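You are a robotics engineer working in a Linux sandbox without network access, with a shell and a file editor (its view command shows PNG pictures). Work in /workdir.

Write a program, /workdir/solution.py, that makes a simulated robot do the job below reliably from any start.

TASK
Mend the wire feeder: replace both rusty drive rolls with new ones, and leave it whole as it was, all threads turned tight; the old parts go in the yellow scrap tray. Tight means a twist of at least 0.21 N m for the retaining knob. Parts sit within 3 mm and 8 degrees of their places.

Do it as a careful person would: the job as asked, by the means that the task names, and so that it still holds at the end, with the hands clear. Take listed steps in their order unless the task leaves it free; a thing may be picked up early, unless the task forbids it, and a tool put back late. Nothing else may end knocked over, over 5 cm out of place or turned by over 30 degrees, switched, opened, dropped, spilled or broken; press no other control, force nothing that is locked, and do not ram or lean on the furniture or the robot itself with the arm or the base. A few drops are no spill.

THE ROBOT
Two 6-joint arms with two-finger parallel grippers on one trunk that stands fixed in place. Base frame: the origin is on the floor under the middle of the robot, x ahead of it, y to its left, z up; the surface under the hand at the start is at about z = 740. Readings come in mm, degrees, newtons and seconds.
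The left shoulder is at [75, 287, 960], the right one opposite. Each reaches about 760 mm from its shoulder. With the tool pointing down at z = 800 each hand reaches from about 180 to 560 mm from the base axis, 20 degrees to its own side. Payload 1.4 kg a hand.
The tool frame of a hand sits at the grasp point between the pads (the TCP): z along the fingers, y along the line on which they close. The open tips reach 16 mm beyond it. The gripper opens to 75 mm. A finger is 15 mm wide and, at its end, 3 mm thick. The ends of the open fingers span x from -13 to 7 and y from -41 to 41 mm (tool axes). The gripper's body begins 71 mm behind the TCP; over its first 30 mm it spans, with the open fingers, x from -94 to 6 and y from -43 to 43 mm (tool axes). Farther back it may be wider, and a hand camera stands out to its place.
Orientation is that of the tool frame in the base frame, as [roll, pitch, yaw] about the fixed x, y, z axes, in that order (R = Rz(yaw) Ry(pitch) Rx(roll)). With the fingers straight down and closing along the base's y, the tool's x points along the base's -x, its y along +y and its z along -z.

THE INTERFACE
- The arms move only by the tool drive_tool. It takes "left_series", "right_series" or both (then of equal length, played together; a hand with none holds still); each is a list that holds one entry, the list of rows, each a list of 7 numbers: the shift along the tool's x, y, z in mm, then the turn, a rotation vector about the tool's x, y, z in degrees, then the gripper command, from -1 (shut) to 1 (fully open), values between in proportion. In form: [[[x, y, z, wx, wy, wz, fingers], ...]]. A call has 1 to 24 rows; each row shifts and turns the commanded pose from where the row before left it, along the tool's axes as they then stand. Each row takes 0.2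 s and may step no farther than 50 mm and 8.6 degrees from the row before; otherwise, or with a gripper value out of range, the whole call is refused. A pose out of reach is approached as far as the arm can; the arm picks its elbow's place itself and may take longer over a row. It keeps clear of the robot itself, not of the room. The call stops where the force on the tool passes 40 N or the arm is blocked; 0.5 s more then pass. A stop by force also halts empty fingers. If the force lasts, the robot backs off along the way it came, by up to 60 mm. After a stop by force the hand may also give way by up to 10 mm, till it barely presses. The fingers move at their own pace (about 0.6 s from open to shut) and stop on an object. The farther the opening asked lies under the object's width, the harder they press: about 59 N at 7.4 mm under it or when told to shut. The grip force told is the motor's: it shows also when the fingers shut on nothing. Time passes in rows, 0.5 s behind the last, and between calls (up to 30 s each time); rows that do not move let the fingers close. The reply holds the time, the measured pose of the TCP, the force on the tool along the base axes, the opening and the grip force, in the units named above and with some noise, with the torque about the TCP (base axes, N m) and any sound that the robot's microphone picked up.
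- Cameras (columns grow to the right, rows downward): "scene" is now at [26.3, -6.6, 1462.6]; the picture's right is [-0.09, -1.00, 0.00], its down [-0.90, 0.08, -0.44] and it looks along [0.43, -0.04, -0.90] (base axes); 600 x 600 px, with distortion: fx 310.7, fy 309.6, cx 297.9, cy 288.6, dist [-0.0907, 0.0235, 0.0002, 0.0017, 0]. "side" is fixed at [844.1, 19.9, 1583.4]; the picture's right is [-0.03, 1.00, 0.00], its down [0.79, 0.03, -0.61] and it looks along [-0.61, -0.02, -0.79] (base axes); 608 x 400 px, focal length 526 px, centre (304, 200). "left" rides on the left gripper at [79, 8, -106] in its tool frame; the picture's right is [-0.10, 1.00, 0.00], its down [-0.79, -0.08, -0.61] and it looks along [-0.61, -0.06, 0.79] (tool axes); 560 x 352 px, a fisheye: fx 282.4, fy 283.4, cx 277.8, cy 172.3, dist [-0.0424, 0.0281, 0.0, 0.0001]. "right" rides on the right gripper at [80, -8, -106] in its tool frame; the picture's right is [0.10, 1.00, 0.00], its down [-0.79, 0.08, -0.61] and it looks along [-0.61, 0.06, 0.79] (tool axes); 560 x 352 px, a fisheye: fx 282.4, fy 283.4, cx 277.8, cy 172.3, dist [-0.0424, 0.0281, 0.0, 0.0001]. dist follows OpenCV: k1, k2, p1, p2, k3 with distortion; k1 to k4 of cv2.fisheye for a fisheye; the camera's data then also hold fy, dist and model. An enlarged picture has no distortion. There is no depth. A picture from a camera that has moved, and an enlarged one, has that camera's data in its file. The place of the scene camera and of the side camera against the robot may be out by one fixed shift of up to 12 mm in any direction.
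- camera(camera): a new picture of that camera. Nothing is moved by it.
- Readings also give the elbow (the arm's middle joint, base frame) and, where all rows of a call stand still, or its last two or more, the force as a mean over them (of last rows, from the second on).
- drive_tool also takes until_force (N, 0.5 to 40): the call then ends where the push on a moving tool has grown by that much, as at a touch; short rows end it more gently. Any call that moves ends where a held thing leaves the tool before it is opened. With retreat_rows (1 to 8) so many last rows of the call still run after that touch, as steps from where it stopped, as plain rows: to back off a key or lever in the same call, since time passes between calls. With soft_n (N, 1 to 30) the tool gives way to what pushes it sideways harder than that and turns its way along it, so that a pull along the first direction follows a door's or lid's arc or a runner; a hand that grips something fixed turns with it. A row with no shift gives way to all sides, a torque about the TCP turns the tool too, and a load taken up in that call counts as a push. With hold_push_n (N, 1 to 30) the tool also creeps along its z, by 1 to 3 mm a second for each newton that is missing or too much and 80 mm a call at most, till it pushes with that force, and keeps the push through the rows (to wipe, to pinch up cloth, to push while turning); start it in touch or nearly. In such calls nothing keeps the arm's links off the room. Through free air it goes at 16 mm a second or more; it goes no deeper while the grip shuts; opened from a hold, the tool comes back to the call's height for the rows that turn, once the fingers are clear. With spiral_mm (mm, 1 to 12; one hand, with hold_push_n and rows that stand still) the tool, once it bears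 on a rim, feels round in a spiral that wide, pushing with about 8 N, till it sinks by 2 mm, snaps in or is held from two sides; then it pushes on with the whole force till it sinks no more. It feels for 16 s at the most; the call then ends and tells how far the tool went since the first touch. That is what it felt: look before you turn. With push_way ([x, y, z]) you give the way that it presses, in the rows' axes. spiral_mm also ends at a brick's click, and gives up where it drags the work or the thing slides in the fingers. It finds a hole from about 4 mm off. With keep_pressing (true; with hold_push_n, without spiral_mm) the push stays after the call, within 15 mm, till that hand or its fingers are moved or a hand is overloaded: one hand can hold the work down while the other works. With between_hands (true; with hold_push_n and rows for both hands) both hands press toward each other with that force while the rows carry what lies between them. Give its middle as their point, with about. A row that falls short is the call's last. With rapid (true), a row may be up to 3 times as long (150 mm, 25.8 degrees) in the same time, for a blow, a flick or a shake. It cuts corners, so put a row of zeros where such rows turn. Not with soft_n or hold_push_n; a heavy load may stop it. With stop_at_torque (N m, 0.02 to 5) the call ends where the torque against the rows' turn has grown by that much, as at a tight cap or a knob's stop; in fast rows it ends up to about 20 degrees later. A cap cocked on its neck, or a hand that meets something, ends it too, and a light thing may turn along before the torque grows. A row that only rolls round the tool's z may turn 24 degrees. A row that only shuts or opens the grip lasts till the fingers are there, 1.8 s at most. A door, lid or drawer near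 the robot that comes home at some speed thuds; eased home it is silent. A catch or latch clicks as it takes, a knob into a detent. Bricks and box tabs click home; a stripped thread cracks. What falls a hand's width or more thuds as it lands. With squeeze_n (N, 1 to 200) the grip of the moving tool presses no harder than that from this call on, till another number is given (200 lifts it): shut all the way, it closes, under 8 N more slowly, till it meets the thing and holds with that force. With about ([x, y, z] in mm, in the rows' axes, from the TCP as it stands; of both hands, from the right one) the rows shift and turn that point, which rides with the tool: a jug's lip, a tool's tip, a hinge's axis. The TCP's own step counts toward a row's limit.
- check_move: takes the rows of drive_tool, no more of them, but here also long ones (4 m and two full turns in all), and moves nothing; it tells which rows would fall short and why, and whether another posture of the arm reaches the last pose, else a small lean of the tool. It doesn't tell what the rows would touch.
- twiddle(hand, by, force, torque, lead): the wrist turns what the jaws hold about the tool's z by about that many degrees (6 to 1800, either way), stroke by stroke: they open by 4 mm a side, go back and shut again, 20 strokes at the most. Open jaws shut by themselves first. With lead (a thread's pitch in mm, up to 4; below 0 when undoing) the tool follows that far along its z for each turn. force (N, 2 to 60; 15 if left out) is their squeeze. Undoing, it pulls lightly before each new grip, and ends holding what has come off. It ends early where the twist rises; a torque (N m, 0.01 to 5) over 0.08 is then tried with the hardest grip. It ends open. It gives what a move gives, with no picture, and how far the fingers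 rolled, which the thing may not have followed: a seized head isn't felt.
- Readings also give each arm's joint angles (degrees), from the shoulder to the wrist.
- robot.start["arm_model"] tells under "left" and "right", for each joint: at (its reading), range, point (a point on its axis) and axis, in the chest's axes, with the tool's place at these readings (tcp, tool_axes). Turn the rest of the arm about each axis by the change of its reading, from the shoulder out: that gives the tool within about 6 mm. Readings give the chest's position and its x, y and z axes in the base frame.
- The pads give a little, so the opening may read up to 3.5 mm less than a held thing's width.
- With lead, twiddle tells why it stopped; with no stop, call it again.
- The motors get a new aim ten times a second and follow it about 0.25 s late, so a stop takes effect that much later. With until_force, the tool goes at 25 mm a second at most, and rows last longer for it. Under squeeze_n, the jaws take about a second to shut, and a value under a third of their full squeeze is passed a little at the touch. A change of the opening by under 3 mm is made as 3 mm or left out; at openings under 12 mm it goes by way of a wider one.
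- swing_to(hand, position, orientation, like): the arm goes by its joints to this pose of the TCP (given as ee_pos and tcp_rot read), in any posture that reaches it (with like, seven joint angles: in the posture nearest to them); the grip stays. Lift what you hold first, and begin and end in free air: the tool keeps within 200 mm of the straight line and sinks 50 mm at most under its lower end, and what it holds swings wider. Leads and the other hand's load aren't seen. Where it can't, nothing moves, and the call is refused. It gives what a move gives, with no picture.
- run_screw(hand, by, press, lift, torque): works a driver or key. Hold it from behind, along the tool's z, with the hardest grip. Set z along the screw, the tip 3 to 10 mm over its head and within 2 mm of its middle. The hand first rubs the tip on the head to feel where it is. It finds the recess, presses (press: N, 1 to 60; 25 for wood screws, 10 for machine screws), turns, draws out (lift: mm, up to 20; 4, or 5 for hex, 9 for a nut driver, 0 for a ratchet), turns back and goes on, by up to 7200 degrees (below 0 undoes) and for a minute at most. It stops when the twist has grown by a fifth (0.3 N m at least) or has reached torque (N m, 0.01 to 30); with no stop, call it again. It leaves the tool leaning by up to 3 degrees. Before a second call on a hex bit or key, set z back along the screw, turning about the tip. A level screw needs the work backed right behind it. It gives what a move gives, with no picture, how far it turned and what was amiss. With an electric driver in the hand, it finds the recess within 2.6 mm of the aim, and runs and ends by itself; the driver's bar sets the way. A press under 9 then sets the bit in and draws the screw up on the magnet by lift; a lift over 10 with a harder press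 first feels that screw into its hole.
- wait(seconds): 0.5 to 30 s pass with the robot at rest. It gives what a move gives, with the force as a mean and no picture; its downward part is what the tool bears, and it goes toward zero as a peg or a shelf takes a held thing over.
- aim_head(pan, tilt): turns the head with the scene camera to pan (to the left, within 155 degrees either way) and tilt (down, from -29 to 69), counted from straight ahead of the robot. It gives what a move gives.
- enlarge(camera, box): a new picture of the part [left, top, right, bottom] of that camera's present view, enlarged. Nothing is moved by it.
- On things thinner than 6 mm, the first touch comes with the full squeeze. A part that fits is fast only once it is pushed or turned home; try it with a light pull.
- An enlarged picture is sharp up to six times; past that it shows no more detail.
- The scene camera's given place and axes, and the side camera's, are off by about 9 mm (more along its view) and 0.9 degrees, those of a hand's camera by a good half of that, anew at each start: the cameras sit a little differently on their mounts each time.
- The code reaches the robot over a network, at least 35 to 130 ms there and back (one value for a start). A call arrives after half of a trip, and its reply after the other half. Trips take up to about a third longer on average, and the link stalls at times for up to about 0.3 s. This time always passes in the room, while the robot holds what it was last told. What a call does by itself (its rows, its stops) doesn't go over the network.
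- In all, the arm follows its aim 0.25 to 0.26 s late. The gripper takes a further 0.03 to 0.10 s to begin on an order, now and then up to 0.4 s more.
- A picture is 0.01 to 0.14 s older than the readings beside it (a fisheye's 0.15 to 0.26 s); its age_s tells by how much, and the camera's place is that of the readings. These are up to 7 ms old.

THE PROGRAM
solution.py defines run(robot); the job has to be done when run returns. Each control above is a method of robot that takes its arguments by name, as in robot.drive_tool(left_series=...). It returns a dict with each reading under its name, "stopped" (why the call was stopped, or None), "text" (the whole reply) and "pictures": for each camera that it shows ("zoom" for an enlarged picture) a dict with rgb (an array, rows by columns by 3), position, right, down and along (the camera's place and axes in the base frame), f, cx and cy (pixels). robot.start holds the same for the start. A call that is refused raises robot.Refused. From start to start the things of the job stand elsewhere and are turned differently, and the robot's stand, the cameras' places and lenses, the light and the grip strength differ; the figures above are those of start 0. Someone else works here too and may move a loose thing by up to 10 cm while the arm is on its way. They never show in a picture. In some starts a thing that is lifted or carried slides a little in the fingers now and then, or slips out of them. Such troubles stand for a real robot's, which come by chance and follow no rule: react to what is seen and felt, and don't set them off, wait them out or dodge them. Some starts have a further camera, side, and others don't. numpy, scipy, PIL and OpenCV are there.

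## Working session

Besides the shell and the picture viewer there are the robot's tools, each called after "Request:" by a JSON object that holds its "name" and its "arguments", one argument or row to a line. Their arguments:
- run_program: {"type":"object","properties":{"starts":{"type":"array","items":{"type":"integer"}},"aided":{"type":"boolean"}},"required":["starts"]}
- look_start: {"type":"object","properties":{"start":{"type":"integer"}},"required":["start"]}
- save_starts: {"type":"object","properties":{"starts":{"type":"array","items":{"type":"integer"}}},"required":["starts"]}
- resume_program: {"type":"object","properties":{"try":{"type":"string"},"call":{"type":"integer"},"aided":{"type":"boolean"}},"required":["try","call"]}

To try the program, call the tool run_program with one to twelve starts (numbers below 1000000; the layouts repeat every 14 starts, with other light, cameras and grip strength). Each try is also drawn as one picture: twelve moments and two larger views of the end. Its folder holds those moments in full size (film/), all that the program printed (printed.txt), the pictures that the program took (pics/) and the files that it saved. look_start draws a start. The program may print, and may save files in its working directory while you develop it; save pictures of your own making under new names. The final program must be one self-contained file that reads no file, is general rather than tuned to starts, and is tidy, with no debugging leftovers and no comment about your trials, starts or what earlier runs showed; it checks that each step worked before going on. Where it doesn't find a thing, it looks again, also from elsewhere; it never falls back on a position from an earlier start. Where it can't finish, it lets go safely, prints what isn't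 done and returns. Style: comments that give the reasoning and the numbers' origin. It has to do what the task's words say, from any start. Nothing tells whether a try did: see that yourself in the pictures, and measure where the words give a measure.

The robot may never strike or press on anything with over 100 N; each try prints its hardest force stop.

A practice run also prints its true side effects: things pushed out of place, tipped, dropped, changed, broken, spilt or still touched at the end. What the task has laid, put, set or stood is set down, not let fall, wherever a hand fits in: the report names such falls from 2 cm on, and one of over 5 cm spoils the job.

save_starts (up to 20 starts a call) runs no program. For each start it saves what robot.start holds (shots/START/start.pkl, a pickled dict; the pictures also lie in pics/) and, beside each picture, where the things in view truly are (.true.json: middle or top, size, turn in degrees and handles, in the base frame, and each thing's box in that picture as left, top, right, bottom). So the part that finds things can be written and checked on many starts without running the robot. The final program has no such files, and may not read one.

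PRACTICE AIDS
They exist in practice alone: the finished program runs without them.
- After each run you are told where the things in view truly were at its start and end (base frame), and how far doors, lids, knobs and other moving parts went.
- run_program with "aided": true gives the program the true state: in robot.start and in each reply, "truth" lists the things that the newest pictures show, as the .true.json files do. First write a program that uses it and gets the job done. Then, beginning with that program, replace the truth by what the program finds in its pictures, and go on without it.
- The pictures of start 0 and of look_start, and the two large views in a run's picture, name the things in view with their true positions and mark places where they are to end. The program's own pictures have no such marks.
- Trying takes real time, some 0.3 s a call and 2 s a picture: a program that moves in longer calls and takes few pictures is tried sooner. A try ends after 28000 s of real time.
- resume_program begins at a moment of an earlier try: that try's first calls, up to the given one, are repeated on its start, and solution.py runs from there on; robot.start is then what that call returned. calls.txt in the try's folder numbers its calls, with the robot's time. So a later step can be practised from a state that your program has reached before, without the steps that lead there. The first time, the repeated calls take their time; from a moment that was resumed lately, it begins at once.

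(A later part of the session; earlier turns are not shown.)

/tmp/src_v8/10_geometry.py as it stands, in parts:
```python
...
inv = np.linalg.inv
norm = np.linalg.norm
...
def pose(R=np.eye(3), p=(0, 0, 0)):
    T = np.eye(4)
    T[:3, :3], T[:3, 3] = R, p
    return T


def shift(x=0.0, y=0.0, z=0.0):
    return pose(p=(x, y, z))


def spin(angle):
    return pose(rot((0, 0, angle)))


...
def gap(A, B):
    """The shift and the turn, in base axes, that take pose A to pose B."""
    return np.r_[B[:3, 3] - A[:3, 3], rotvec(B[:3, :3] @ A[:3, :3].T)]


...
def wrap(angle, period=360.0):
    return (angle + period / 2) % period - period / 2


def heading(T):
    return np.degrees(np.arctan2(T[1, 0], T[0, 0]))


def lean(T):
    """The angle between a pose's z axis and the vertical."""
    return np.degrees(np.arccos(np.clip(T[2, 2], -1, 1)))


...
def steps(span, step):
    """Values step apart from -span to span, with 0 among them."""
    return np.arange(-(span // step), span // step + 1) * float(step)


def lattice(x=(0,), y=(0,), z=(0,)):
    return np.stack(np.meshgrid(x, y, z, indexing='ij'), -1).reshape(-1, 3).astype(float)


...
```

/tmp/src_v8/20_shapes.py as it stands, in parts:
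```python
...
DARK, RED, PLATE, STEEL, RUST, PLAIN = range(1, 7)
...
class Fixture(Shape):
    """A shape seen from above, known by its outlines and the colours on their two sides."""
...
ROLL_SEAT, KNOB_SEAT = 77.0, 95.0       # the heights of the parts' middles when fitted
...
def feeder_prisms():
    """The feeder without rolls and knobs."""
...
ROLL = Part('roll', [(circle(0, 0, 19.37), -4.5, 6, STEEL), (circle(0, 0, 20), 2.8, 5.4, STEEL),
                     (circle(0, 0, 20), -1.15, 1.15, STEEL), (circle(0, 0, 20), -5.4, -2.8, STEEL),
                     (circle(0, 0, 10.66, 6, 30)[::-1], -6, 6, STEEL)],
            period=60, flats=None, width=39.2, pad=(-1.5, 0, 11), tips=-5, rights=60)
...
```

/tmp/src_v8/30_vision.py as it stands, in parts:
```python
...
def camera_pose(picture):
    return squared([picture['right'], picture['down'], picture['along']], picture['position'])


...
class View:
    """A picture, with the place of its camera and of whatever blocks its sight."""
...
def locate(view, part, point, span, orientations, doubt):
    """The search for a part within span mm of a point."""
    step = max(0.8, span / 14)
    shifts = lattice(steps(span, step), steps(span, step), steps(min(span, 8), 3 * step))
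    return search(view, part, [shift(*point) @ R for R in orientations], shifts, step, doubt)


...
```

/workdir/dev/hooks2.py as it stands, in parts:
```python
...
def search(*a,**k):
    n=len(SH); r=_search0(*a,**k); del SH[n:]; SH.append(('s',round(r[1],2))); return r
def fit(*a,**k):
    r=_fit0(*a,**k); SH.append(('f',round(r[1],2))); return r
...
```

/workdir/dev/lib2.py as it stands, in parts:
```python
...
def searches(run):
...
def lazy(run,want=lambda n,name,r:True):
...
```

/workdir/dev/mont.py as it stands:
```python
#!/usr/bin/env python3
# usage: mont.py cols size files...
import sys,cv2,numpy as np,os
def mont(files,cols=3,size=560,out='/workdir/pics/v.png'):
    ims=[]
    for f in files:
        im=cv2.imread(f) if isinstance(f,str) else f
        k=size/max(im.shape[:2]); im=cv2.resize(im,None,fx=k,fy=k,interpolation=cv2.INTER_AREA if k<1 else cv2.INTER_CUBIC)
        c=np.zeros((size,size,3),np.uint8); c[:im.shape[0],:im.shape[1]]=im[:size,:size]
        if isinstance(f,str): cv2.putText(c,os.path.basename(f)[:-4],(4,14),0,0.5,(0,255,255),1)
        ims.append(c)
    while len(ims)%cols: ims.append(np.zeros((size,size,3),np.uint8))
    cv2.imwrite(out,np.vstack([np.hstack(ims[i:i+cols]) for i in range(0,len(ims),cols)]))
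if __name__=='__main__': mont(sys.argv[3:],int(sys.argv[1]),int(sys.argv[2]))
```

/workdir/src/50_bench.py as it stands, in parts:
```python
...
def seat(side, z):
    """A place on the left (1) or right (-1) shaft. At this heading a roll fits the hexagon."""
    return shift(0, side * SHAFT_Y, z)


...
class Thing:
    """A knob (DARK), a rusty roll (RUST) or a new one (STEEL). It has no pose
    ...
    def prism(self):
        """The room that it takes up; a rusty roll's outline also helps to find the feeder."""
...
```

```bash
cd /workdir; cat src/10_geometry.py src/20_shapes.py; cat dev/lib2.py
```

```text
"""Mends the wire feeder: knobs off, rusty rolls into the scrap tray, new rolls on, knobs tight.

A roll has 0.4 mm of play on its shaft, while the arms' readings are out by millimetres
and degrees. So the bolted-down feeder serves as the measure of everything: a model of its
edges, matched in a hand's camera, tells where that hand truly is, and the same camera
tells where a part stands and how it sits between the fingers.

The program keeps a list of the six parts and their places, and always takes the first
step that this list leaves to do. Each step checks its own outcome; after a setback (a
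part was moved, or slipped) the table is surveyed anew and the work goes on from there.
"""

from collections import Counter
from contextlib import suppress
from functools import partial
from itertools import chain, islice, product

import cv2
import numpy as np

inv = np.linalg.inv
norm = np.linalg.norm
UP = np.array([0.0, 0, 1])


class Setback(Exception):
    """A step didn't work out; the job takes stock and goes on from what it then sees."""


class OutOfReach(Setback):
    """No grasp serves both where a thing is and where it is to go."""


# ---------------------------------------------------------------- geometry
# Poses are 4 x 4 matrices; lengths are in mm and angles in degrees.

def rot(vector):
    return cv2.Rodrigues(np.radians(np.asarray(vector, float)))[0]


def rotvec(R):
    return np.degrees(cv2.Rodrigues(np.ascontiguousarray(R))[0].ravel())


def pose(R=np.eye(3), p=(0, 0, 0)):
    T = np.eye(4)
    T[:3, :3], T[:3, 3] = R, p
    return T


def shift(x=0.0, y=0.0, z=0.0):
    return pose(p=(x, y, z))


def spin(angle):
    return pose(rot((0, 0, angle)))


def tipped(way, angle):
    """An orientation whose z axis leans by angle toward the heading way."""
    return spin(way) @ pose(rot((0, angle, 0)))


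def squared(axes, origin):
    """The pose with these three axes, whose figures come rounded."""
    U, _, Vt = np.linalg.svd(np.array(axes, float).T)
    return pose(U @ Vt, origin)


def apply(T, points):
    return np.asarray(points, float) @ T[:3, :3].T + T[:3, 3]


def gap(A, B):
    """The shift and the turn, in base axes, that take pose A to pose B."""
    return np.r_[B[:3, 3] - A[:3, 3], rotvec(B[:3, :3] @ A[:3, :3].T)]


def nudged(T, step):
    """The inverse of gap: T, shifted and turned about its own origin."""
    return pose(rot(step[3:]) @ T[:3, :3], T[:3, 3] + step[:3])


def wrap(angle, period=360.0):
    return (angle + period / 2) % period - period / 2


def heading(T):
    return np.degrees(np.arctan2(T[1, 0], T[0, 0]))


def lean(T):
    """The angle between a pose's z axis and the vertical."""
    return np.degrees(np.arccos(np.clip(T[2, 2], -1, 1)))


def upright(T):
    return shift(*T[:3, 3]) @ spin(heading(T))


def line(A, B):
    """Poses at most 25 mm apart on the straight way from A to B."""
    step = gap(A, B)
    n = int(norm(step[:3]) / 25) + 1
    return [nudged(A, step * (i + 1) / n) for i in range(n)]


def aim(yaw, tilt):
    """A tool orientation. At (0, 0) the fingers point down and the hand's camera
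    is on the robot's side; tilt swings the tips away from the camera's side
    about the closing axis, so the pads stay upright."""
    return pose(rot((0, 0, yaw)) @ rot((0, -tilt, 0)) @ np.diag([-1.0, 1, -1]))


def tilt_of(T):
    return np.degrees(np.arcsin(-T[2, 0]))


def circle(x, y, radius, n=48, phase=0.0):
    a = np.radians(phase) + np.arange(n) * 2 * np.pi / n
    return np.c_[x + radius * np.cos(a), y + radius * np.sin(a)]


def rect(x0, x1, y0, y1):
    y0, y1 = sorted((y0, y1))
    return np.array([[x0, y0], [x1, y0], [x1, y1], [x0, y1]], float)


def steps(span, step):
    """Values step apart from -span to span, with 0 among them."""
    return np.arange(-(span // step), span // step + 1) * float(step)


def lattice(x=(0,), y=(0,), z=(0,)):
    return np.stack(np.meshgrid(x, y, z, indexing='ij'), -1).reshape(-1, 3).astype(float)


def raised(outline, z):
    return np.c_[outline, np.full(len(outline), float(z))]


# ---------------------------------------------------------------- shapes

# What a surface looks like. PLAIN things only hide others.
DARK, RED, PLATE, STEEL, RUST, PLAIN = range(1, 7)


class Shape:
    """Prisms (outline, bottom, top, skin) along z, and points on their edges.

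    Each point knows its edge's direction and the two faces that meet there, which
    tells from where it is seen. A clockwise outline is a hole.
    """

    def __init__(self, prisms, spacing):
        self.prisms, rows = prisms, []

        def add(points, *columns):
            rows.append(np.hstack([points] + [np.ones((len(points), 1)) * c for c in columns]))

        for outline, bottom, top, skin in prisms:
            if skin in (RED, PLAIN):
                continue
            sides = np.roll(outline, -1, 0) - outline
            lengths = norm(sides, axis=1)
            along = raised(sides / lengths[:, None], 0)
            outward = np.cross(along, UP)
            counts = np.maximum(1, np.round(lengths / spacing)).astype(int)
            k = np.repeat(np.arange(len(outline)), counts)
            shares = np.concatenate([(np.arange(n) + 0.5) / n for n in counts])
            rim = outline[k] + sides[k] * shares[:, None]
            add(raised(rim, top), along[k], UP, outward[k], [skin, True])
            add(raised(rim, bottom), along[k], -UP, outward[k], [skin, True])
            for z in np.linspace(bottom, top, int((top - bottom) / spacing) + 1)[1:-1]:
                add(raised(outline, z), UP, np.roll(outward, 1, 0), outward, [skin, False])
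        rows = np.vstack(rows)
        self.points, self.along, self.face, self.other = (rows[:, i:i + 3] for i in (0, 3, 6, 9))
        self.skin, self.rim = rows[:, 12].astype(int), rows[:, 13] > 0

    def facing(self, eye):
        to_eye = eye - self.points
        return (to_eye * self.face).sum(1) > 0, (to_eye * self.other).sum(1) > 0


class Fixture(Shape):
    """A shape seen from above, known by its outlines and the colours on their two sides."""

    # For the skin inside and the skin outside: the mix of red, green and blue that rises outward.
    CONTRASTS = {(DARK, PLATE): (0, 1, 0), (PLATE, RED): (1, -1, 0), (STEEL, DARK): (0, -1, 0),
                 (RUST, PLATE): (-1, 1, 0), (RUST, DARK): (-1, 1, 0)}

    def edges(self, view, T):
        """The edge points that show at pose T, with their pixels, normals and colour mixes."""
        one, other = self.facing(inv(T)[:3, 3])
        k = np.flatnonzero(one != other)
        pixels, normals = view.across(T, self.points[k], self.along[k])
        outward = view.pixels(apply(T, self.points[k] + 0.1 * (self.face[k] + self.other[k]))) - pixels
        normals *= np.sign((outward * normals).sum(1))[:, None]
        probes = pixels + np.array([-1.5, 2, 3.5])[:, None, None] * normals
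        inside, near, far = sample(view.paint(T, self.prisms), probes, cv2.INTER_NEAREST)
        mix = np.zeros((len(k), 3))
        for (a, b), colour in self.CONTRASTS.items():
            mix[(self.skin[k] == a) & (inside == a) & (near == b) & (far == b)] = colour
        use = mix.any(1)
        return self.points[k[use]], pixels[use], normals[use], mix[use]

    def match(self, view, T, reach):
        points, pixels, normals, mix = view.in_sight(self.edges(view, T))
        offset, found = peaks((slopes(view.smooth, pixels, normals, reach) * mix[:, None]).sum(2), 2.5)
        return points, pixels + offset[:, None] * normals, normals, found


class Part(Shape):
    """A loose part, about round, with its bore as the last prism. It is known by all
    its edges, whatever their colour: steel mirrors the room, and anything may lie behind.

    period is the turn after which it looks the same. The pads hold it at the yaw flats,
    where the opening reads width; the tool's point pad is then on its axis, and the
    finger tips reach down to tips. Let go with a lean of up to rights, it tips upright.
    """

    def __init__(self, name, prisms, period, flats, width, pad, tips, rights):
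        super().__init__(prisms, 1.2)
        self.name, self.period, self.flats, self.rights = name, period, flats, rights
        self.width, self.pad, self.tips = width, np.array(pad, float), tips
        self.radius, self.half = norm(self.points[:, :2], axis=1).max(), self.points[:, 2].max()
        self.hull = np.vstack([raised(circle(0, 0, self.radius, 16), z) for z in (-self.half, self.half)])

    def grasp(self, yaw, tilt):
        """The tool's pose, in the part's axes, that holds it upright."""
        T = aim(yaw, tilt) @ shift(*-self.pad)
        return shift(z=self.tips - apply(T, FINGER_EDGE)[:, 2].min()) @ T

    def postures(self, level):
        """The orientations in which it may stand level, or else lie tipped, in
        families that lean alike. A roll is the same either way up."""
        for angle in np.arange(0, 91 if self.flats is None else 181, 22.5):
            if level and not angle % 180:
                yield [tipped(turn, angle) for turn in steps(self.period / 2, 7.5)]
            elif not level and angle % 180:
                yield [tipped(way, angle) @ spin(turn) for way in range(0, 360, 15) for turn in (0, self.period / 2)]

    def edges(self, view, T):
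        eye = inv(T)[:3, 3]
        one, other = self.facing(eye)
        k = np.flatnonzero(self.rim & (one | other))
        # An edge is hidden if its line of sight runs through the part.
        rays = eye - self.points[k]
        rays /= norm(rays, axis=1)[:, None]
        probes = self.points[k] + np.array([0, 1, 2, 4, 7, 11, 16])[:, None, None] * rays
        radius, z = norm(probes[..., :2], axis=2), probes[..., 2]
        solid = np.any([(z > bottom) & (z < top) & (radius < norm(outline, axis=1).min() - 0.3)
                        for outline, bottom, top, _ in self.prisms[:-1]], axis=0)
        k = k[~(solid & (radius > norm(self.prisms[-1][0][0]))).any(0)]
        return (self.points[k], *view.across(T, self.points[k], self.along[k]))

    def match(self, view, T, reach):
        points, pixels, normals = view.in_sight(self.edges(view, T))
        offset, found = peaks(norm(slopes(view.even, pixels, normals, reach), axis=2), 1.2)
        return points, pixels + offset[:, None] * normals, normals, found


# ---------------------------------------------------------------- dimensions
# All were fitted to close-up pictures from many sides, to about 0.2 mm. Places are in
# the feeder's frame: the origin is on the table, midway under the two shafts; x runs
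# from the feeder's front to its back, y to the left.

TABLE_Z = 740.0                 # in the robot's base frame, as the task gives it
SHAFT_Y = 34.0
BODY_TOP, PLATE_TOP, HEX_TOP, STUD_TOP = 52.0, 58.0, 82.3, 92.0
ROLL_SEAT, KNOB_SEAT = 77.0, 95.0       # the heights of the parts' middles when fitted
PITCH = 1.25                    # M8, right-handed; the knob is off after 6 turns
TRAY_SIZE, TRAY_FLOOR, TRAY_RIM = (150.0, 130.0), 4.0, 30.0
LEAFLET_TOP = 265.0
BODY_OUTLINE = rect(-61, 102, -122, 122)
PLATE_POINTS = lattice(np.linspace(-45, 75, 9), np.linspace(-75, 75, 9), [PLATE_TOP])


def cog(x, y, teeth, root, tip, phase):
    """A gear's outline. A tooth takes 0.72 of the pitch at its foot and 0.26 at its crest."""
    a = np.radians(phase + (np.arange(teeth)[:, None] + [-.36, -.13, .13, .36]).ravel() * 360 / teeth)
    return np.c_[x, y] + np.tile([root, tip, tip, root], teeth)[:, None] * np.c_[np.cos(a), np.sin(a)]


def feeder_prisms():
    """The feeder without rolls and knobs."""
    prisms = [(BODY_OUTLINE, 0, BODY_TOP, RED),
              (rect(-53.1, 94.4, -104.9, 104.9), 56.5, 57, PLATE),      # plate, as its rounded edge shows
              (rect(-6, 46, -154, -122), 0, 50, PLAIN),                 # torch socket
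              (rect(-46, -20, -146, 146), 0, 6, PLAIN),                 # feet
              (cog(-21, 0, 16, 15.1, 17.95, 2.8), 58.9, 66.1, DARK)]    # pinion
    for y, half in ((0, 3.75), (90, 6.75), (-90, 6.75)):                # wire guides and their tubes
        prisms += [(rect(14.85, 26.2, y - half, y + half), 58.4, 80.7, DARK),
                   (rect(18, 23, y - half - 7, y + half + 7), 74, 79.7, PLAIN)]
    for side in (1, -1):
        y = side * SHAFT_Y
        lever = apply(shift(48.9, side * 88) @ spin(side * -52), raised(rect(-10, 47, -8, 8), 0))[:, :2]
        prisms += [(cog(0, y, 22, 21.55, 24.4, 10.2), 58.9, 66.1, DARK),
                   (circle(0, y, 14, 24), 66.1, 71, STEEL),             # the roll's seat
                   (circle(0, y, 10.2, 6, 30), 71, HEX_TOP, PLAIN),
                   (circle(0, y, 4.3, 8), HEX_TOP, STUD_TOP, PLAIN),
                   (lever, 58, 70.2, PLATE),                            # the idler's lever, pivot and roll
                   (circle(48.9, side * 88, 5, 12), 70.2, 72.4, DARK),
                   (circle(77.5, side * 51.3, 16.5, 16), 60, 82, PLAIN)]
    return prisms


def knob_outline():
    a = np.arange(64) * np.pi / 32
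    return (13.95 + np.cos(8 * a))[:, None] * np.c_[np.cos(a), np.sin(a)]


# The outline of a finger as its hand's camera sees it, in tool axes, with y counted
# outward from the pad: down the slanting back, across the tip and up the front.
FINGER_EDGE = np.array([[-47.4, 2, -31.5], [-17.6, 0, 1.3], [-5.1, 0, 15.4], [5, 0, 15.3],
                        [5.9, 2.6, 16], [6, 7.5, -12.1], [5.9, 20.7, -43.5]])

# Its sections: z, x from and to, and the thickness.
FINGER = np.array([[16, -5, 6, 3], [-13, -32, 6, 8.5], [-44, -62, 6, 21], [-57, -94, 7, 28]])

# The bore is 0.4 mm wider all round than the shaft, and turns 5 degrees either way on it.
ROLL = Part('roll', [(circle(0, 0, 19.37), -4.5, 6, STEEL), (circle(0, 0, 20), 2.8, 5.4, STEEL),
                     (circle(0, 0, 20), -1.15, 1.15, STEEL), (circle(0, 0, 20), -5.4, -2.8, STEEL),
                     (circle(0, 0, 10.66, 6, 30)[::-1], -6, 6, STEEL)],
            period=60, flats=None, width=39.2, pad=(-1.5, 0, 11), tips=-5, rights=60)
# Each pad bears on two of the eight lobes, so the knob can't rock in the grip.
KNOB = Part('knob', [(knob_outline(), -3.7, 11.7, DARK), (circle(0, 0, 12.45, 32), -12, -1, STEEL),
                     (circle(0, 0, 4.45, 24)[::-1], -12, 11.7, DARK)],
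            period=45, flats=22.5, width=27, pad=(-3, 0, 8), tips=-5, rights=35)


import sys,os,glob,pickle,time; sys.path.insert(0,'/workdir/dev')
from mont import mont
for f in sorted(glob.glob('/workdir/src/*.py')): exec(compile(open(f).read(),f,'exec'))
exec(compile(open('/workdir/dev/hooks.py').read(),'/workdir/dev/hooks.py','exec'))
def drawm(view,T,shape,R=2,gamma=.7):
    im=(255*(view.rgb[...,::-1]/255.)**gamma).astype(np.uint8).copy()
    P,tg,n,found=shape.match(view,T,R); u=view.pixels(apply(T,P)); e=((tg-u)*n).sum(1)
    for p,x,s in zip(u,e,found): cv2.circle(im,tuple((p*8).round().astype(int)),8,(0,255,0) if abs(x)<1 and s else (255,0,255),-1,cv2.LINE_AA,3)
    return im
def traced(tap):
    g=globals(); g['OFFLINE']=True; g['TAP']=tap; exec(compile(open('/workdir/dev/hooks2.py').read(),'/workdir/dev/hooks2.py','exec'),g)
def searches(run):
    out=[]
    with open(f'/workdir/runs/{run}/searches.pkl','rb') as f:
        while True:
            try: n,lens,place,b,name,a,r=pickle.load(f)
            except (EOFError,pickle.UnpicklingError): break
            lens['rgb']=cv2.imdecode(np.frombuffer(lens['rgb'],np.uint8),1); v=View(lens,place); v.blocked=np.unpackbits(b)[:v.blocked.size].reshape(v.blocked.shape)
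            out.append((n,v,globals()[name.upper()],a,r))
    return out
def shot(S,**k):
    n,view,shape,a,r=S; im=drawm(view,inv(view.place)@r[0],shape,**k); im[view.blocked>0]//=2
    cv2.putText(im,f'{n} {r[1]:.2f}',(5,25),0,.8,(0,255,255),2); return im
def lazy(run,want=lambda n,name,r:True):
    with open(f'/workdir/runs/{run}/searches.pkl','rb') as f:
        while True:
            try: n,lens,place,b,name,a,r=pickle.load(f)
            except (EOFError,pickle.UnpicklingError): break
            if not want(n,name,r): continue
            lens['rgb']=cv2.imdecode(np.frombuffer(lens['rgb'],np.uint8),1); v=View(lens,place); v.blocked=np.unpackbits(b)[:v.blocked.size].reshape(v.blocked.shape)
            yield (n,v,globals()[name.upper()],a,r)
```

```bash
cd /workdir; cat dev/hooks2.py; ls runs | tail -40; find runs -name searches.pkl | wc -l; du -sh runs; cat dev/ed.py
```

```text
# ---- tracing
LOGF=open('log.txt','w') if not globals().get('OFFLINE') else None
def say(*a):
    print(*a,file=LOGF,flush=True)
def ps(T): return None if T is None else f'{T[:3,3].round(1)} h{heading(T):.1f} l{lean(T):.1f}'
def ts(T): return f'{T[:3,3].round(1)} yaw{wrap(heading(T@spin(90))-90):.0f} t{180-lean(T):.0f}'
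SH=[]
def _wrapf(name):
    f=globals()[name]
    def g(*a,**k):
        r=f(*a,**k); SH.append((name[0],round(r[1],2))); return r
    return g
_fit0=fit; _search0=search
def search(*a,**k):
    n=len(SH); r=_search0(*a,**k); del SH[n:]; SH.append(('s',round(r[1],2))); return r
def fit(*a,**k):
    r=_fit0(*a,**k); SH.append(('f',round(r[1],2))); return r
def stamp(o):
    r=getattr(o,'robot',None) or TAP; return f'[{r.n} {r.__dict__.get("t",0):.0f}s]'
def trace(cls,name,fmt):
    f=getattr(cls,name)
    def g(s,*a,**k):
        SH.clear(); pre=s.now if isinstance(s,Arm) else None; n0=TAP.n
        r=f(s,*a,**k); say(stamp(s),getattr(s,'side',getattr(s,'name',''))[:1],name,fmt(s,r,pre,*a),*( [' '.join(f'{a}{b*100:.0f}' for a,b in SH)] if SH else []),*([f'({TAP.n-n0} calls)'] if TAP.n-n0>1 else [])); SH.clear(); return r
    setattr(cls,name,g)
def st(s): return f'{ts(s.now)} lag{gap(s.reading,s.command).round(1)} F{s.force} Tz{s.torque[2]} w{s.width}'+(f' held {ps(s.carried)}' if s.held else '')
trace(Hand,'calibrate',lambda s,r,p:r)
trace(Hand,'fix',lambda s,r,p,*a:f'{r} {gap(p,s.now).round(1)}')
trace(Eye,'find',lambda s,r,p,part,near,span:f'{part.name} near {near[:3,3].round()} -> {ps(r)}')
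trace(Hand,'measure',lambda s,r,p:f'{r} load {s.load[:3,3].round(1)} carried {ps(s.carried)}')
trace(Arm,'settle',lambda s,r,p,T,*a:f'{r} {gap(s.now,T).round(1)}')
trace(Arm,'move',lambda s,r,p,T,*a:f'miss{gap(s.now,T)[:3].round(1)} {st(s)}')
trace(Arm,'travel',lambda s,r,p,T,*a:f'{ts(s.now)} miss{gap(s.now,T).round()} w{s.width}')
trace(Arm,'grip',lambda s,r,p,*a:st(s))
trace(Bench,'survey',lambda s,r,p:f'tray {ps(s.tray)} '+'; '.join(f'{t.name} {ps(t.pose)}' for t in s.things))
trace(Bench,'find_feeder',lambda s,r,p:f'feeder at {ps(inv(s.base))}')
trace(Bench,'find_tray',lambda s,r,p,v,*a:f'{ps(r)} against {ps(s.tray)}')
trace(Plan,'__init__',lambda s,r,p,*a:f'{s.thing.name} {s.hand.side} m{s.room.margin} sweep{s.sweep} from {None if s.start is None else ts(s.start@s.grasp)} to {ts(s.goal@s.grasp)}')
_play=Arm.play
def play(s,rows,opening=None,**o):
    r=_play(s,rows,opening,**o)
    if o: say(stamp(s),s.side[0],'play',len(rows),*o,st(s))
    return r
Arm.play=play
def truth(name=None):
    t=TAP.truth; t=t['things'] if isinstance(t,dict) else t
    return '; '.join(f"{o['name']} {o['centre']} y{o['yaw']} t{o.get('tilt')}" for o in t if 'centre' in o and (name is None or o['name']==name))
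trace(Rescue,'__init__',lambda s,r,p,*a:f'RESCUE {s.thing.name} {s.hand.side} {ps(s.start)} tool {ts(s.start@s.grasp)} tilt {tilt_of(s.start@s.grasp):.0f} end {ts(s.end)} tilt {tilt_of(s.end):.0f} lean {lean(s.end@inv(s.grasp)):.0f}')
trace(Bench,'identify',lambda s,r,p,eye,spot,*a:f'{eye.name} spot {spot[:3,3].round()} {r} '+'; '.join(f'{t.name} {ps(t.pose)}' for t in s.standing() if norm(gap(t.pose,spot)[:2])<35))
trace(Tow,'__init__',lambda s,r,p,*a:f'TOW {s.hand.side} {ps(s.start)} tool {ts(s.start@s.grasp)} end {ts(s.end)}')
047_start217
047_start218
047_start219
047_start220
047_start221
047_start222
047_start223
048_start224
048_start225
048_start226
048_start227
048_start228
048_start229
048_start230
048_start231
048_start232
048_start233
048_start234
048_start235
049_start217
049_start225
049_start226
049_start229
049_start231
049_start232
049_start233
049_start235
050_start231
050_start236
050_start237
050_start238
050_start239
050_start240
050_start241
050_start242
050_start243
050_start244
050_start245
050_start246
051_start238
95
29G	runs
def edit(p,*pairs):
    p='/workdir/'+p; s=open(p).read()
    for a,b in pairs:
        assert s.count(a)==1,(p,a,s.count(a)); s=s.replace(a,b)
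    open(p,'w').write(s)
def between(p,a,b):
    s=open('/workdir/'+p).read(); i=s.index(a); return s[i:s.index(b,i)] if b else s[i:]
```

```bash
cd /workdir; cat src/50_bench.py
```

```text
# ---------------------------------------------------------------- what stands where

def seat(side, z):
    """A place on the left (1) or right (-1) shaft. At this heading a roll fits the hexagon."""
    return shift(0, side * SHAFT_Y, z)


def off_shaft(T):
    return norm([T[0, 3], abs(T[1, 3]) - SHAFT_Y])


def shaft_at(T):
    """The shaft that a pose is on, or 0."""
    return int(np.sign(T[1, 3])) if T is not None and off_shaft(T) < 5 and lean(T) < LEVEL else 0


def over_feeder(T):
    return (T[:2, 3] > BODY_OUTLINE.min(0)).all() and (T[:2, 3] < BODY_OUTLINE.max(0)).all()


def credible(view, part, T):
    """How far a match of a tipped part counts, from 0 to 1. It has to lie on something,
    be in sight, and show a face: seen edge on, its rims fit any straight edge."""
    lowest = apply(T, part.hull)[:, 2].min()
    borne = lowest > BODY_TOP - 6 if over_feeder(T) else abs(lowest) < 14
    T = inv(view.place) @ T
    facing = abs(T[:3, 2] @ T[:3, 3]) > 0.2 * norm(T[:3, 3])
    return borne * facing * view.clear(view.pixels(apply(T, part.hull))).mean()


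class Thing:
    """A knob (DARK), a rusty roll (RUST) or a new one (STEEL). It has no pose
    while it is carried, or while its place isn't known."""

    def __init__(self, skin, T=None):
        self.skin, self.pose = skin, T
        self.part = KNOB if skin == DARK else ROLL
        self.name = {DARK: 'knob', RUST: 'rusty roll', STEEL: 'new roll'}[skin]
        self.carried = False
        self.twist = 0.0        # with which a knob has been tightened

    def prism(self):
        """The room that it takes up; a rusty roll's outline also helps to find the feeder."""
        x, y, z = self.pose[:3, 3]
        if self.skin == RUST and lean(self.pose) < LEVEL:
            return circle(x, y, 19.9), z - 5.5, z + 5.5, RUST
        corners = apply(self.pose, self.part.hull)
        return cv2.convexHull(np.float32(corners[:, :2]))[:, 0], corners[:, 2].min(), corners[:, 2].max() + 1, PLAIN


class Bench:
    """What is known of the table: the feeder's frame, the parts, the tray and the leaflet."""

    def __init__(self, robot):
        self.robot, self.head = robot, Eye(robot, 'scene')
        self.base = self.tray = self.at_first = None
        self.wall = np.zeros((len(XS), len(YS)), bool)
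        self.things = [Thing(skin, T) for side in (1, -1) for skin, T in (
            (RUST, seat(side, ROLL_SEAT)), (DARK, seat(side, KNOB_SEAT)), (STEEL, None))]

    def standing(self, but=None):
        return [thing for thing in self.things if thing.pose is not None and thing is not but]

    def missing(self):
        return [thing for thing in self.things if thing.pose is None and not thing.carried]

    def complete(self):
        return self.tray is not None and not self.missing()

    def fitted(self, part, side):
        return next((thing for thing in self.things if thing.part is part and shaft_at(thing.pose) == side), None)

    def loose(self, skin):
        """The things of a kind that are in a hand, or stand ready to be taken."""
        return [thing for thing in self.things if thing.skin == skin and (
            thing.carried or thing.pose is not None and not shaft_at(thing.pose) and not self.fallen(thing))]

    def fallen(self, thing):
        """Whether a thing is tipped, hangs on a shaft or is in the way of one. Scrap may lie as it likes."""
        T = thing.pose
        if shaft_at(T):
            return thing.part is ROLL and T[2, 3] > ROLL_SEAT + 5
        if thing.skin == RUST and self.in_tray(T):
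            return False
        return lean(T) > LEVEL or off_shaft(T) < thing.part.radius + ROLL.radius + 5

    def feeder(self):
        """The feeder's shape with the parts that are now on it."""
        return Fixture(feeder_prisms() + [thing.prism() for thing in self.standing() if over_feeder(thing.pose)], 2.5)

    def find_feeder(self):
        """Finds the feeder by its red rim, then by its edges, and so the places of the
        scene camera and the robot in its frame."""
        frame = shift(-400, 0, -TABLE_Z)    # centres the map on the arms' range
        for pan, tilt in ((0, 62), (0, 50), (25, 58), (-25, 58)):
            self.robot.aim_head(pan=pan, tilt=tilt)
            picture = self.robot.camera(camera='scene')['pictures']['scene']
            self.head.place = frame @ camera_pose(picture)
            top = Map(View(picture, self.head.place), BODY_TOP)
            for rim in top.spots(top.red, (163, 244), (-9, 0), (-35, -22), 0.3)[:3]:
                # The rim looks the same turned round; its middle is 20.5 mm behind the shafts.
                guesses = [rim @ spin(way + turn) @ shift(-20.5, 0, -BODY_TOP)
                           for way in (0, 180) for turn in (-3, 0, 3)]
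                T, share = search(self.head.look(rim[:3, 3], 165), self.feeder(), guesses,
                                  lattice(steps(18, 3), steps(18, 3), steps(30, 15)), 3, (20, 20, 20, .7, .7, 5))
                if share > 0.6:
                    self.head.place = inv(T) @ self.head.place
                    self.base = inv(shift(*T[:2, 3]) @ spin(heading(T))) @ frame
                    view = self.feeder_view()
                    self.at_first, self.head.cast = Map(view, 70).rgb, view.warmth(PLATE_POINTS)
                    return
        raise Setback('the feeder is not to be seen')

    def feeder_view(self):
        return self.head.look((20, 0, PLATE_TOP), 150)

    def find_tray(self, view):
        """The tray's pose, from its yellow outline, which from afar lies half way up it."""
        top = Map(view, TRAY_RIM / 2)
        found = top.spots(top.yellow, TRAY_SIZE, (-25, 0), (10, 22), 0.45)
        return shift(z=-top.z) @ found[0] if found else None

    def tray_is_there(self, view):
        """Whether a hand over the tray sees it where it was: no table in a band inside its rim, no yellow in
        one outside. Only what is in sight counts, for the fingers and the picture's edge may hide half
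        of the rim. The bands keep 18 mm off it, as the cameras disagree by up to 12."""
        top = Map(view, TRAY_RIM)
        outside = (abs(apply(inv(self.tray), lattice(XS, YS))[:, :2]) - np.array(TRAY_SIZE) / 2).max(1)
        inner, outer = (top.seen & (abs(outside - middle) < 5).reshape(top.seen.shape) for middle in (-23, 23))
        wrong = (inner & ~top.yellow & ~top.odd) | (outer & top.yellow)
        return wrong.sum() < 0.04 * (inner | outer).sum()

    def find_wall(self, view):
        """All that is big and not in front of the shafts, but for the feeder, counts as the leaflet."""
        return Map(view, 0, feeder_prisms()).bulk & (XS[:, None] > 0)

    def table_spots(self, view):
        """Places beside the feeder where something small is not of the table's colour."""
        top = Map(view, 10, feeder_prisms())
        spots = top.spots(top.odd, 16, (-16, 0), (11, 17), 0.2, unseen=0.2)
        # The table's front edge is 215 mm from the shafts.
        return [T for T in spots if not top.bulk[tuple(cells(T[:3, 3]))] and T[0, 3] > -200 and abs(T[1, 3]) < 600]

    def feeder_spots(self):
        """Places on the feeder that don't look as they did at first."""
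        top = Map(self.feeder_view(), 70)
        changed = norm(np.log((top.rgb + 25) / (self.at_first + 25)), axis=2) > 0.15
        return [T for T in top.spots(changed, 13, (-13, 0), None, 0.25, unseen=0) if over_feeder(T)]

    def resting(self, part, T):
        """A seen pose, put right by what is known of how things lie."""
        if part is ROLL and lean(T) > 90:
            T = T @ tipped(0, 180)
        if lean(T) < LEVEL:
            T = upright(T)
        if over_feeder(T):
            return T
        return shift(z=TRAY_FLOOR * self.in_tray(T) - apply(T, part.hull)[:, 2].min()) @ T

    def identify(self, eye, spot, levels=(True, False)):
        """Looks closely at a spot for the missing parts, standing level or else tipped.
        Returns whether that spot needs no further look."""
        parts = [part for part in (ROLL, KNOB) if any(thing.part is part for thing in self.missing())
                 and not self.known(part, spot)]
        if not parts:
            return True
        view = eye.close_up(spot[:3, 3], ROLL.radius + 14)
        for level in levels:
            best, tilt = (SURE, None, None), 1 if level else 8
            doubt = (10, 10, 10, tilt, tilt, 12)
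            for part in parts:
                for family in part.postures(level):
                    T, share = locate(view, part, spot[:3, 3], 14, family, doubt)
                    if not level and share > 0.3:
                        T, share = polish(view, part, T, share, doubt)
                    # A knob's few edges are more easily matched by chance.
                    share = (share - 0.15 * (part is KNOB)) * (1 if level else credible(view, part, T))
                    # Rust is warmer than grey by 0.17, the other parts not at all.
                    rusty = view.warmth(apply(T, raised(circle(0, 0, 0.75 * part.radius), 0))) > eye.cast + 0.1
                    thing = next((thing for thing in self.missing()
                                  if thing.part is part and (thing.skin == RUST) == rusty), None)
                    if thing and share > best[0] and norm(gap(T, spot)[:3]) < 35 and not self.known(part, T):
                        best = share, thing, T
            _, thing, T = best
            if thing:
                thing.pose = self.resting(thing.part, T)
                return True
        return False

    def known(self, part, T):
        """Whether such a part is already known to take up that place."""
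        return any(thing.part is part and norm(gap(T, thing.pose)[:2]) < 1.7 * part.radius for thing in self.standing())

    def survey(self):
        """Takes stock with the scene camera, while the arms are out of its way. Loose things
        may have been moved, so what isn't on the feeder is looked for anew. From so far off
        only level parts are told surely; the spots that it can't make out are returned,
        those last that a shaft or a known part may account for."""
        view, former = self.head.look(), []
        self.tray, self.wall = self.find_tray(view), self.find_wall(view)
        for thing in self.standing():
            if not over_feeder(thing.pose):
                former.append(thing.pose)
                thing.pose = None
        spots = [T for T in self.table_spots(view) if not self.identify(self.head, T, [True])]
        if self.missing():
            spots += [T for T in former + self.feeder_spots() if not self.identify(self.head, T, [True])]
        return sorted(spots, key=lambda T: off_shaft(T) < 25 or self.known(ROLL, T) or self.known(KNOB, T))

    def in_tray(self, T):
        return (T is not None and self.tray is not None
                and (abs((inv(self.tray) @ T)[:2, 3]) < np.array(TRAY_SIZE) / 2 - 10).all())

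    def obstacles(self, but, margin, overhead=True):
        """All that is in a hand's way, but for one thing."""
        prisms = feeder_prisms() + [thing.prism() for thing in self.standing(but)]
        if overhead:    # the robot's own platform, as measured in the side camera's pictures and with check_move
            prisms.append((apply(self.base, raised(rect(-200, 163, -440, 440), 0))[:, :2], 0, 920 - TABLE_Z, PLAIN))
        if self.tray is not None:
            a, b = np.array(TRAY_SIZE) / 2
            for wall in (rect(-a, a, b - 4, b), rect(-a, a, -b, 4 - b), rect(a - 4, a, -b, b), rect(-a, 4 - a, -b, b)):
                prisms.append((apply(self.tray, raised(wall, 0))[:, :2], 0, TRAY_RIM, PLAIN))
        return Obstacles(prisms, self.wall, margin)

    def vacant(self, places, thing):
        """Those places where the thing would touch no other."""
        return [T for T in places if all(norm(gap(T, other.pose)[:2]) > thing.part.radius + other.part.radius + 4
                                         for other in self.standing(thing))]

    def tray_places(self, roll):
        """Free places in the tray, far enough from its walls for the open fingers."""
        if self.tray is None:
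            raise Setback('the tray is not to be seen')
        return self.vacant([self.tray @ shift(x, y, TRAY_FLOOR + ROLL.half)
                            for y in (0, 18, -18) for x in (30, -30, 0)], roll)

    def plate_places(self, knob, side):
        """The plate's two bare front corners, where a knob is out of the way but at hand."""
        return self.vacant([shift(-33, s * 72, PLATE_TOP + KNOB.half) for s in (side, -side)], knob)

    def table_places(self, thing):
        """Bare places on the table, those in front of the feeder first."""
        points = lattice(steps(160, 40), steps(360, 40), [thing.part.half])
        points = points[self.obstacles(thing, 40).near[tuple(cells(points).T)] == 0]
        places = [shift(*p) for p in sorted(points, key=lambda p: norm(p[:2] - (-110, 0)))]
        return [T for T in places if not self.in_tray(T)]

    def rests(self, hand, thing, load, tilt):
        """The tool's poses at this tilt at which a hand can lay a thing, held as load, on the table."""
        room, fingers = self.obstacles(thing, 8), finger_points(thing.part.width + OPEN)
        for place, turn in product(self.table_places(thing), (0, -45, 45, -90, 90)):
            tool = shift(*place[:2, 3]) @ aim(hand.bearing(place) + turn, tilt) @ shift(*-load[:3, 3])
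            tool[2, 3] -= apply(tool, np.vstack([fingers, apply(load, thing.part.hull)]))[:, 2].min()
            if room.free(tool, fingers) and hand.works_at(tool):
                yield tool


# ---------------------------------------------------------------- choosing a grasp

class Plan:
    """A hand and a grasp that take a thing from where it is to one of some goals.

    Tilt 10 comes first: there the last joint stands upright, and turns the tool by
    itself. More tilt reaches further; less keeps the camera off the robot's platform.
    A knob on its stud also needs room to be turned by sweep either way. One that is only
    to be carried may be taken higher up, where the fingers clear what stands round it.
    """

    TILTS = (10, 15, 5, 20, 0, 25, 30, -10, -20)
    # Ever less is asked for: the margin round the fingers, the sweep, and the elbow's bend.
    DEMANDS = ((4, 90, 35), (4, 45, 35), (2, 45, 35), (2, 45, 22), (0, 45, 22))

    def __init__(self, bench, hands, thing, goals):
        self.thing, part = thing, thing.part
        self.opening = part.width + OPEN
        self.fingers = finger_points(self.opening)
        carry = part is KNOB and not any(map(shaft_at, (thing.pose, *goals)))
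        if thing.carried:
            choices = [(hand, [hand.grasp]) for hand in hands if hand.held is thing]
        else:
            hands = sorted(hands, key=lambda hand: sum(
                norm(T[:2, 3] - apply(hand.base, hand.chain.points[0])[:2]) for T in (thing.pose, *goals[:1])))
            turns = np.arange(0, part.period, 15) if part.flats is None else [part.flats]
            choices = [(hand, [shift(z=rise) @ part.grasp(turn, tilt) for turn in turns])
                       for rise in ((0, 5, 10) if carry else (0,)) for tilt in self.TILTS for hand in hands]
        for margin, self.sweep, self.bend in self.DEMANDS if carry else self.DEMANDS[:-1]:
            self.room = bench.obstacles(thing, margin)
            for self.hand, grasps in choices:
                options = []
                for self.grasp in grasps:
                    start, strain = (None, 0) if thing.carried else self.stance([upright(thing.pose)])
                    if strain is not None:
                        goal, more = self.stance(goals)
                        if goal is not None:
                            options.append((strain + more, start, goal, self.grasp))
                if options:
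                    _, self.start, self.goal, self.grasp = min(options, key=lambda option: option[0])
                    return
        raise OutOfReach(f'no hand can bring the {thing.name} to its place')

    def stance(self, places):
        """The first place at which the grasp is free and in reach, turned in the
        part's symmetry so as to twist the wrist least; and that twist."""
        hand, part = self.hand, self.thing.part
        for T in places:
            sweep = steps(self.sweep, 15) if part is KNOB and shaft_at(T) else [0]
            twists = wrap(np.arange(0, 360, part.period) + heading(T @ self.grasp @ spin(90)) - 90 - hand.bearing(T))
            for k in np.argsort(abs(twists)):
                P = T @ spin(k * part.period)
                tools = [P @ spin(angle) @ self.grasp for angle in sweep]
                if (abs(twists[k]) + sweep[-1] < 115 and all(self.room.free(tool, self.fingers) for tool in tools)
                        and all(hand.works_at(tool, self.bend) for tool in tools[::3])):
                    return P, abs(twists[k])
        return None, None


def feasible(bench, hands, thing, goals):
    """Whether there is such a plan."""
    with suppress(OutOfReach):
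        return bool(Plan(bench, hands, thing, goals))
    return False


class Tow:
    """A hand and its way that draw a roll out from where the fingers can't get round it, as next to the
    robot's platform. The shut tips go into the bore, so the tool may lean, and it straightens as it goes."""

    opening = 0.0
    TIP = np.array([-2, 0, 15.5])   # the middle of the shut tips, which fill the bore when 6 mm deep in it
    LAG = 6.0                       # how far off the roll may end: their play in it, and the arm's friction

    def __init__(self, bench, hands, roll):
        self.start, here, fingers = roll.pose, shift(*roll.pose[:3, 3]), finger_points(self.opening)
        room, ground = bench.obstacles(roll, 4), bench.obstacles(roll, ROLL.radius, overhead=False)
        for length, way in product((30, 45, 60, 80, 110), sorted(steps(180, 30), key=abs)):
            self.goal = here @ spin(way) @ shift(length) @ spin(-way)
            around = [self.goal @ shift(*miss) for miss in circle(0, 0, self.LAG, 4)]
            if (any(ground.near[tuple(cells(T[:3, 3]))] for T in line(here, self.goal))
                    or not all(feasible(bench, hands, Thing(roll.skin, T), [T]) for T in around)):
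                continue
            for angle, toward, self.hand, turn in product((20, 30), {0, way}, hands, sorted(steps(90, 15), key=abs)):
                tool, self.end = (T @ tipped(toward, slant) @ aim(self.hand.bearing(here) + turn - toward, 0)
                                  @ shift(*-self.TIP) for T, slant in ((here, angle), (self.goal, 10)))
                if all(room.free(T, fingers) and self.hand.works_at(T) for T in [tool] + line(tool, self.end)):
                    self.grasp = inv(self.start) @ tool
                    return
        raise OutOfReach(f'no hand can get at the {roll.name}')


class Rescue:
    """A hand and a grasp for a thing that has fallen, and the tool's pose at which to put it down.

    The fingers close along the level line across the thing's axis, so that tilting the
    tool turns it toward upright; the rest of the way it tips by itself. Where there is
    no room for that, it is first taken, as it lies, to a place where there is.
    """

    # Beyond these tilts, the gripper's body or its camera comes down on the table.
    LOWEST, HIGHEST = -35, 40

    def __init__(self, bench, hands, thing):
        self.bench, self.hands, self.thing, self.start = bench, hands, thing, thing.pose
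        self.opening = thing.part.width + OPEN
        self.rooms = [bench.obstacles(thing, margin) for margin in (4, 2, 0)]
        self.ends = {}
        detours = ((hand, grasp, end) for hand, grasp, _ in islice(self.moves(self.start, 0), 4)
                   for end in islice(bench.rests(hand, thing, inv(grasp), tilt_of(self.start @ grasp)), 0, 90, 3)
                   if any(self.rightings(end @ inv(grasp))))
        for self.hand, self.grasp, self.end in chain(self.rightings(self.start), detours):
            return
        raise OutOfReach(f'no hand can get at the {thing.name}')

    def rightings(self, T):
        """The moves that right the thing, with 15 degrees to spare if that can be. A knob
        on its head is turned on to its side, which takes 60 degrees."""
        least = min(lean(T) - self.thing.part.rights, 60)
        for turn in sorted({max(least + spare, 0) for spare in (15, 7, 0)}, reverse=True):
            yield from self.moves(T, turn)

    def moves(self, T, turn):
        """Each hand, grasp and end with which the thing can be taken from T and
        turned by so much, those with the least tilts first."""
        part, way = self.thing.part, np.degrees(np.arctan2(*T[1::-1, 2]))
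        if LEVEL < lean(T) < 180 - LEVEL:
            ways = [(way, 1), (way + 180, -1)]
        else:
            ways = [(heading(T) + 22.5 + yaw, sign) for yaw in range(0, 360, 45) for sign in (1, -1)]
        tilts = [(yaw, tilt, round(tilt + sign * turn)) for yaw, sign in ways
                 for tilt in range(self.LOWEST, self.HIGHEST + 1, 5)]
        tilts = sorted((row for row in tilts if self.LOWEST <= row[2] <= self.HIGHEST), key=lambda r: abs(r[1] + r[2]))
        fingers = finger_points(self.opening)
        rises = (0, 1.5, 3, 8, 13) if part is KNOB and lean(T) < LEVEL else (0, 1.5, 3)
        for room, (yaw, tilt, end), hand in product(self.rooms, tilts, self.hands):
            tools = [shift(*T[:3, 3] + rise * UP) @ aim(yaw, tilt) @ shift(*-part.pad) for rise in rises]
            tool = next((tool for tool in tools if room.free(tool, fingers)), None)
            if tool is not None and abs(wrap(yaw - hand.bearing(tool))) < 105 and hand.works_at(tool, 30):
                # Whether there is a place to put it down hardly depends on the grasp, and takes long to tell.
                if self.ends.get((hand, end), True):
                    rest = next(self.bench.rests(hand, self.thing, inv(tool) @ T, end), None)
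                    self.ends[hand, end] = rest is not None
                    if rest is not None:
                        yield hand, inv(T) @ tool, rest
```

```bash
cd /workdir; df -h /workdir | tail -1; find runs -name searches.pkl | sort | tail -12; grep -n "searches" dev/*.py | head; cat > dev/t56.py <<'E'
exec(open('/workdir/dev/lib2.py').read())
import json
def load(n):
    d=json.load(open(f'/workdir/runs/050_start238/pics/{n}_zoom.json')); d['rgb']=cv2.imread(f'/workdir/runs/050_start238/pics/{n}_zoom.png')[...,::-1]; return d
F=Fixture(feeder_prisms()+[Thing(RUST,seat(s,ROLL_SEAT)).prism() for s in (1,-1)],2.5)
for a,b in ((142,143),(145,146),(148,149),(152,153),(161,162)):
    A,B=load(a),load(b); P=shift(-395,0,-740)@camera_pose(A)
    v=View(A,P); T,s=search(v,F,[spin(y) for y in steps(8,2)],lattice(steps(36,3),steps(36,3),steps(24,6)),4,(20,20,20,5,5,5))
    place=inv(T)@shift(-395,0,-740)@camera_pose(B)
    v=View(B,place); out=[]
    for h in (0,60,-60,9,-0.5):
        near=seat(1,ROLL_SEAT)@spin(h); doubt=(5,5,5,1,1,10)
        R,sh=locate(v,ROLL,near[:3,3],8,[pose(near[:3,:3])@spin(t) for t in steps(30,7.5)],doubt)
        t0=time.time()
        rs=[fit(v,ROLL,inv(place)@R@spin(t),(6,4,3,2,2),doubt) for t in steps(30,7.5)[1:]]
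        R2,s2=max(rs,key=lambda r:r[1]); R2=place@R2
        out.append(f'h{wrap(heading(R),60):.1f} s{sh:.2f} -> h{wrap(heading(R2),60):.1f} s{s2:.2f} ({time.time()-t0:.2f})')
    print(b,round(s,2),' | '.join(out))
E
python3 dev/t56.py
```

```text
/dev/vda        252G   31G   51G  38% /
runs/043_start151/searches.pkl
runs/044_start140/searches.pkl
runs/046_start149/searches.pkl
runs/049_start217/searches.pkl
runs/049_start225/searches.pkl
runs/049_start226/searches.pkl
runs/049_start229/searches.pkl
runs/049_start231/searches.pkl
runs/049_start232/searches.pkl
runs/049_start233/searches.pkl
runs/049_start235/searches.pkl
runs/051_start238/searches.pkl
dev/lib2.py:12:def searches(run):
dev/lib2.py:14:    with open(f'/workdir/runs/{run}/searches.pkl','rb') as f:
dev/lib2.py:25:    with open(f'/workdir/runs/{run}/searches.pkl','rb') as f:
dev/main.py:58:SF=None if globals().get('OFFLINE') else open('searches.pkl','wb')
dev/t24.py:9:    with open(f'../runs/{run}/searches.pkl','wb') as SFF:
dev/t25.py:4:    for n,v,sh,a,r in searches(run):
dev/t32.py:4:    for n,v,part,a,(T,sh) in searches(run.split('/')[-1]):
dev/t34.py:18:    with open(f'/workdir/runs/{run}/searches.pkl','rb') as f:
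143 0.94 h13.5 s0.70 -> h0.8 s0.76 (0.07) | h-0.0 s0.77 -> h0.0 s0.76 (0.07) | h14.0 s0.70 -> h-0.0 s0.75 (0.07) | h-15.2 s0.70 -> h0.0 s0.75 (0.07) | h-0.1 s0.77 -> h0.0 s0.76 (0.07)
146 0.85 h-0.3 s0.79 -> h-0.2 s0.78 (0.07) | h-0.3 s0.79 -> h-0.2 s0.78 (0.07) | h-0.3 s0.79 -> h-0.2 s0.78 (0.07) | h-0.2 s0.78 -> h-0.2 s0.78 (0.07) | h-0.3 s0.79 -> h-0.2 s0.77 (0.08)
149 0.91 h12.6 s0.71 -> h0.3 s0.78 (0.07) | h-15.4 s0.73 -> h0.1 s0.78 (0.07) | h12.6 s0.71 -> h0.3 s0.78 (0.07) | h-13.8 s0.71 -> h0.1 s0.78 (0.07) | h0.1 s0.78 -> h0.1 s0.77 (0.07)
153 0.88 h-0.2 s0.78 -> h-0.1 s0.77 (0.07) | h-0.2 s0.78 -> h-0.1 s0.77 (0.07) | h-0.2 s0.78 -> h-0.1 s0.77 (0.07) | h-0.2 s0.78 -> h-0.1 s0.78 (0.07) | h-0.2 s0.78 -> h-0.1 s0.78 (0.07)
162 0.93 h-18.9 s0.72 -> h0.2 s0.77 (0.07) | h-18.9 s0.72 -> h0.2 s0.77 (0.07) | h-18.9 s0.72 -> h0.2 s0.77 (0.07) | h12.1 s0.70 -> h0.1 s0.78 (0.07) | h-16.5 s0.69 -> h0.1 s0.77 (0.07)
```

```bash
cd /workdir; sed -n 50,80p dev/main.py; cat > dev/t57.py <<'E'
exec(open('/workdir/dev/lib2.py').read())
runs=[r.split('/')[-2] for r in sorted(glob.glob('/workdir/runs/*/searches.pkl'))][-45:]
from collections import Counter
C=Counter()
for run in runs:
    for n,v,part,a,(T,sh) in lazy(run,lambda n,name,r:name.upper() in('ROLL','KNOB') and r[1]>0.46):
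        doubt=a[3]
        kind={5:'find',3:'measure',10:'ident'}[doubt[0]]
        if kind=='ident': continue
        Tc=inv(v.place)@T
        rs=[fit(v,part,Tc@spin(t),(6,4,3,2,2),doubt) for t in steps(part.period/2,7.5)]
        T2,s2=max(rs,key=lambda r:r[1])
        d=wrap(heading(inv(Tc)@T2),part.period); C[part.name,kind]+=1
        if s2>sh and (abs(d)>3 or norm(gap(Tc,T2)[:3])>0.7): print(run,n,part.name,kind,f'{sh:.2f}->{s2:.2f} dh {d:.1f} dp {norm(gap(Tc,T2)[:3]):.1f} at',T[:3,3].round(),f'lean {lean(T):.0f}',flush=True)
print(C)
E
timeout 560 python3 dev/t57.py
```

```text
    global TAP
    TAP=Tap(robot)
    if not RESUME: return _run(TAP)
    job=_load(f'/workdir/runs/{RESUME[0]}/state_{RESUME[1]}.pkl',TAP); TAP.n=RESUME[1]
    _J=Job.__new__
    Job.__init__=lambda s,r:s.__dict__.update(job.__dict__); Job.prepare=RESUME[2] if RESUME[2:] else (lambda s:None)
    _run(TAP)
_s2=search
SF=None if globals().get('OFFLINE') else open('searches.pkl','wb')
def search(view,shape,*a,**k):
    r=_s2(view,shape,*a,**k)
    if SF and isinstance(shape,Part):
        lens=dict(view.lens,rgb=cv2.imencode('.png',view.rgb)[1].tobytes())
        pickle.dump((TAP.n,lens,view.place,np.packbits(view.blocked),shape.name,a,r),SF); SF.flush()
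    return r
030_start112 142 roll find 0.72->0.86 dh 21.5 dp 0.1 at [-80. 224.   4.] lean 1
037_start122 516 roll find 0.65->0.72 dh 10.6 dp 0.0 at [ -0. -34.  77.] lean 0
043_start142 200 roll find 0.74->0.80 dh -13.5 dp 0.0 at [  0. -34.  77.] lean 0
043_start147 123 roll find 0.69->0.75 dh -27.8 dp 0.1 at [-0. 34. 77.] lean 0
Counter({('roll', 'find'): 225, ('knob', 'find'): 215, ('roll', 'measure'): 148, ('knob', 'measure'): 125})
```

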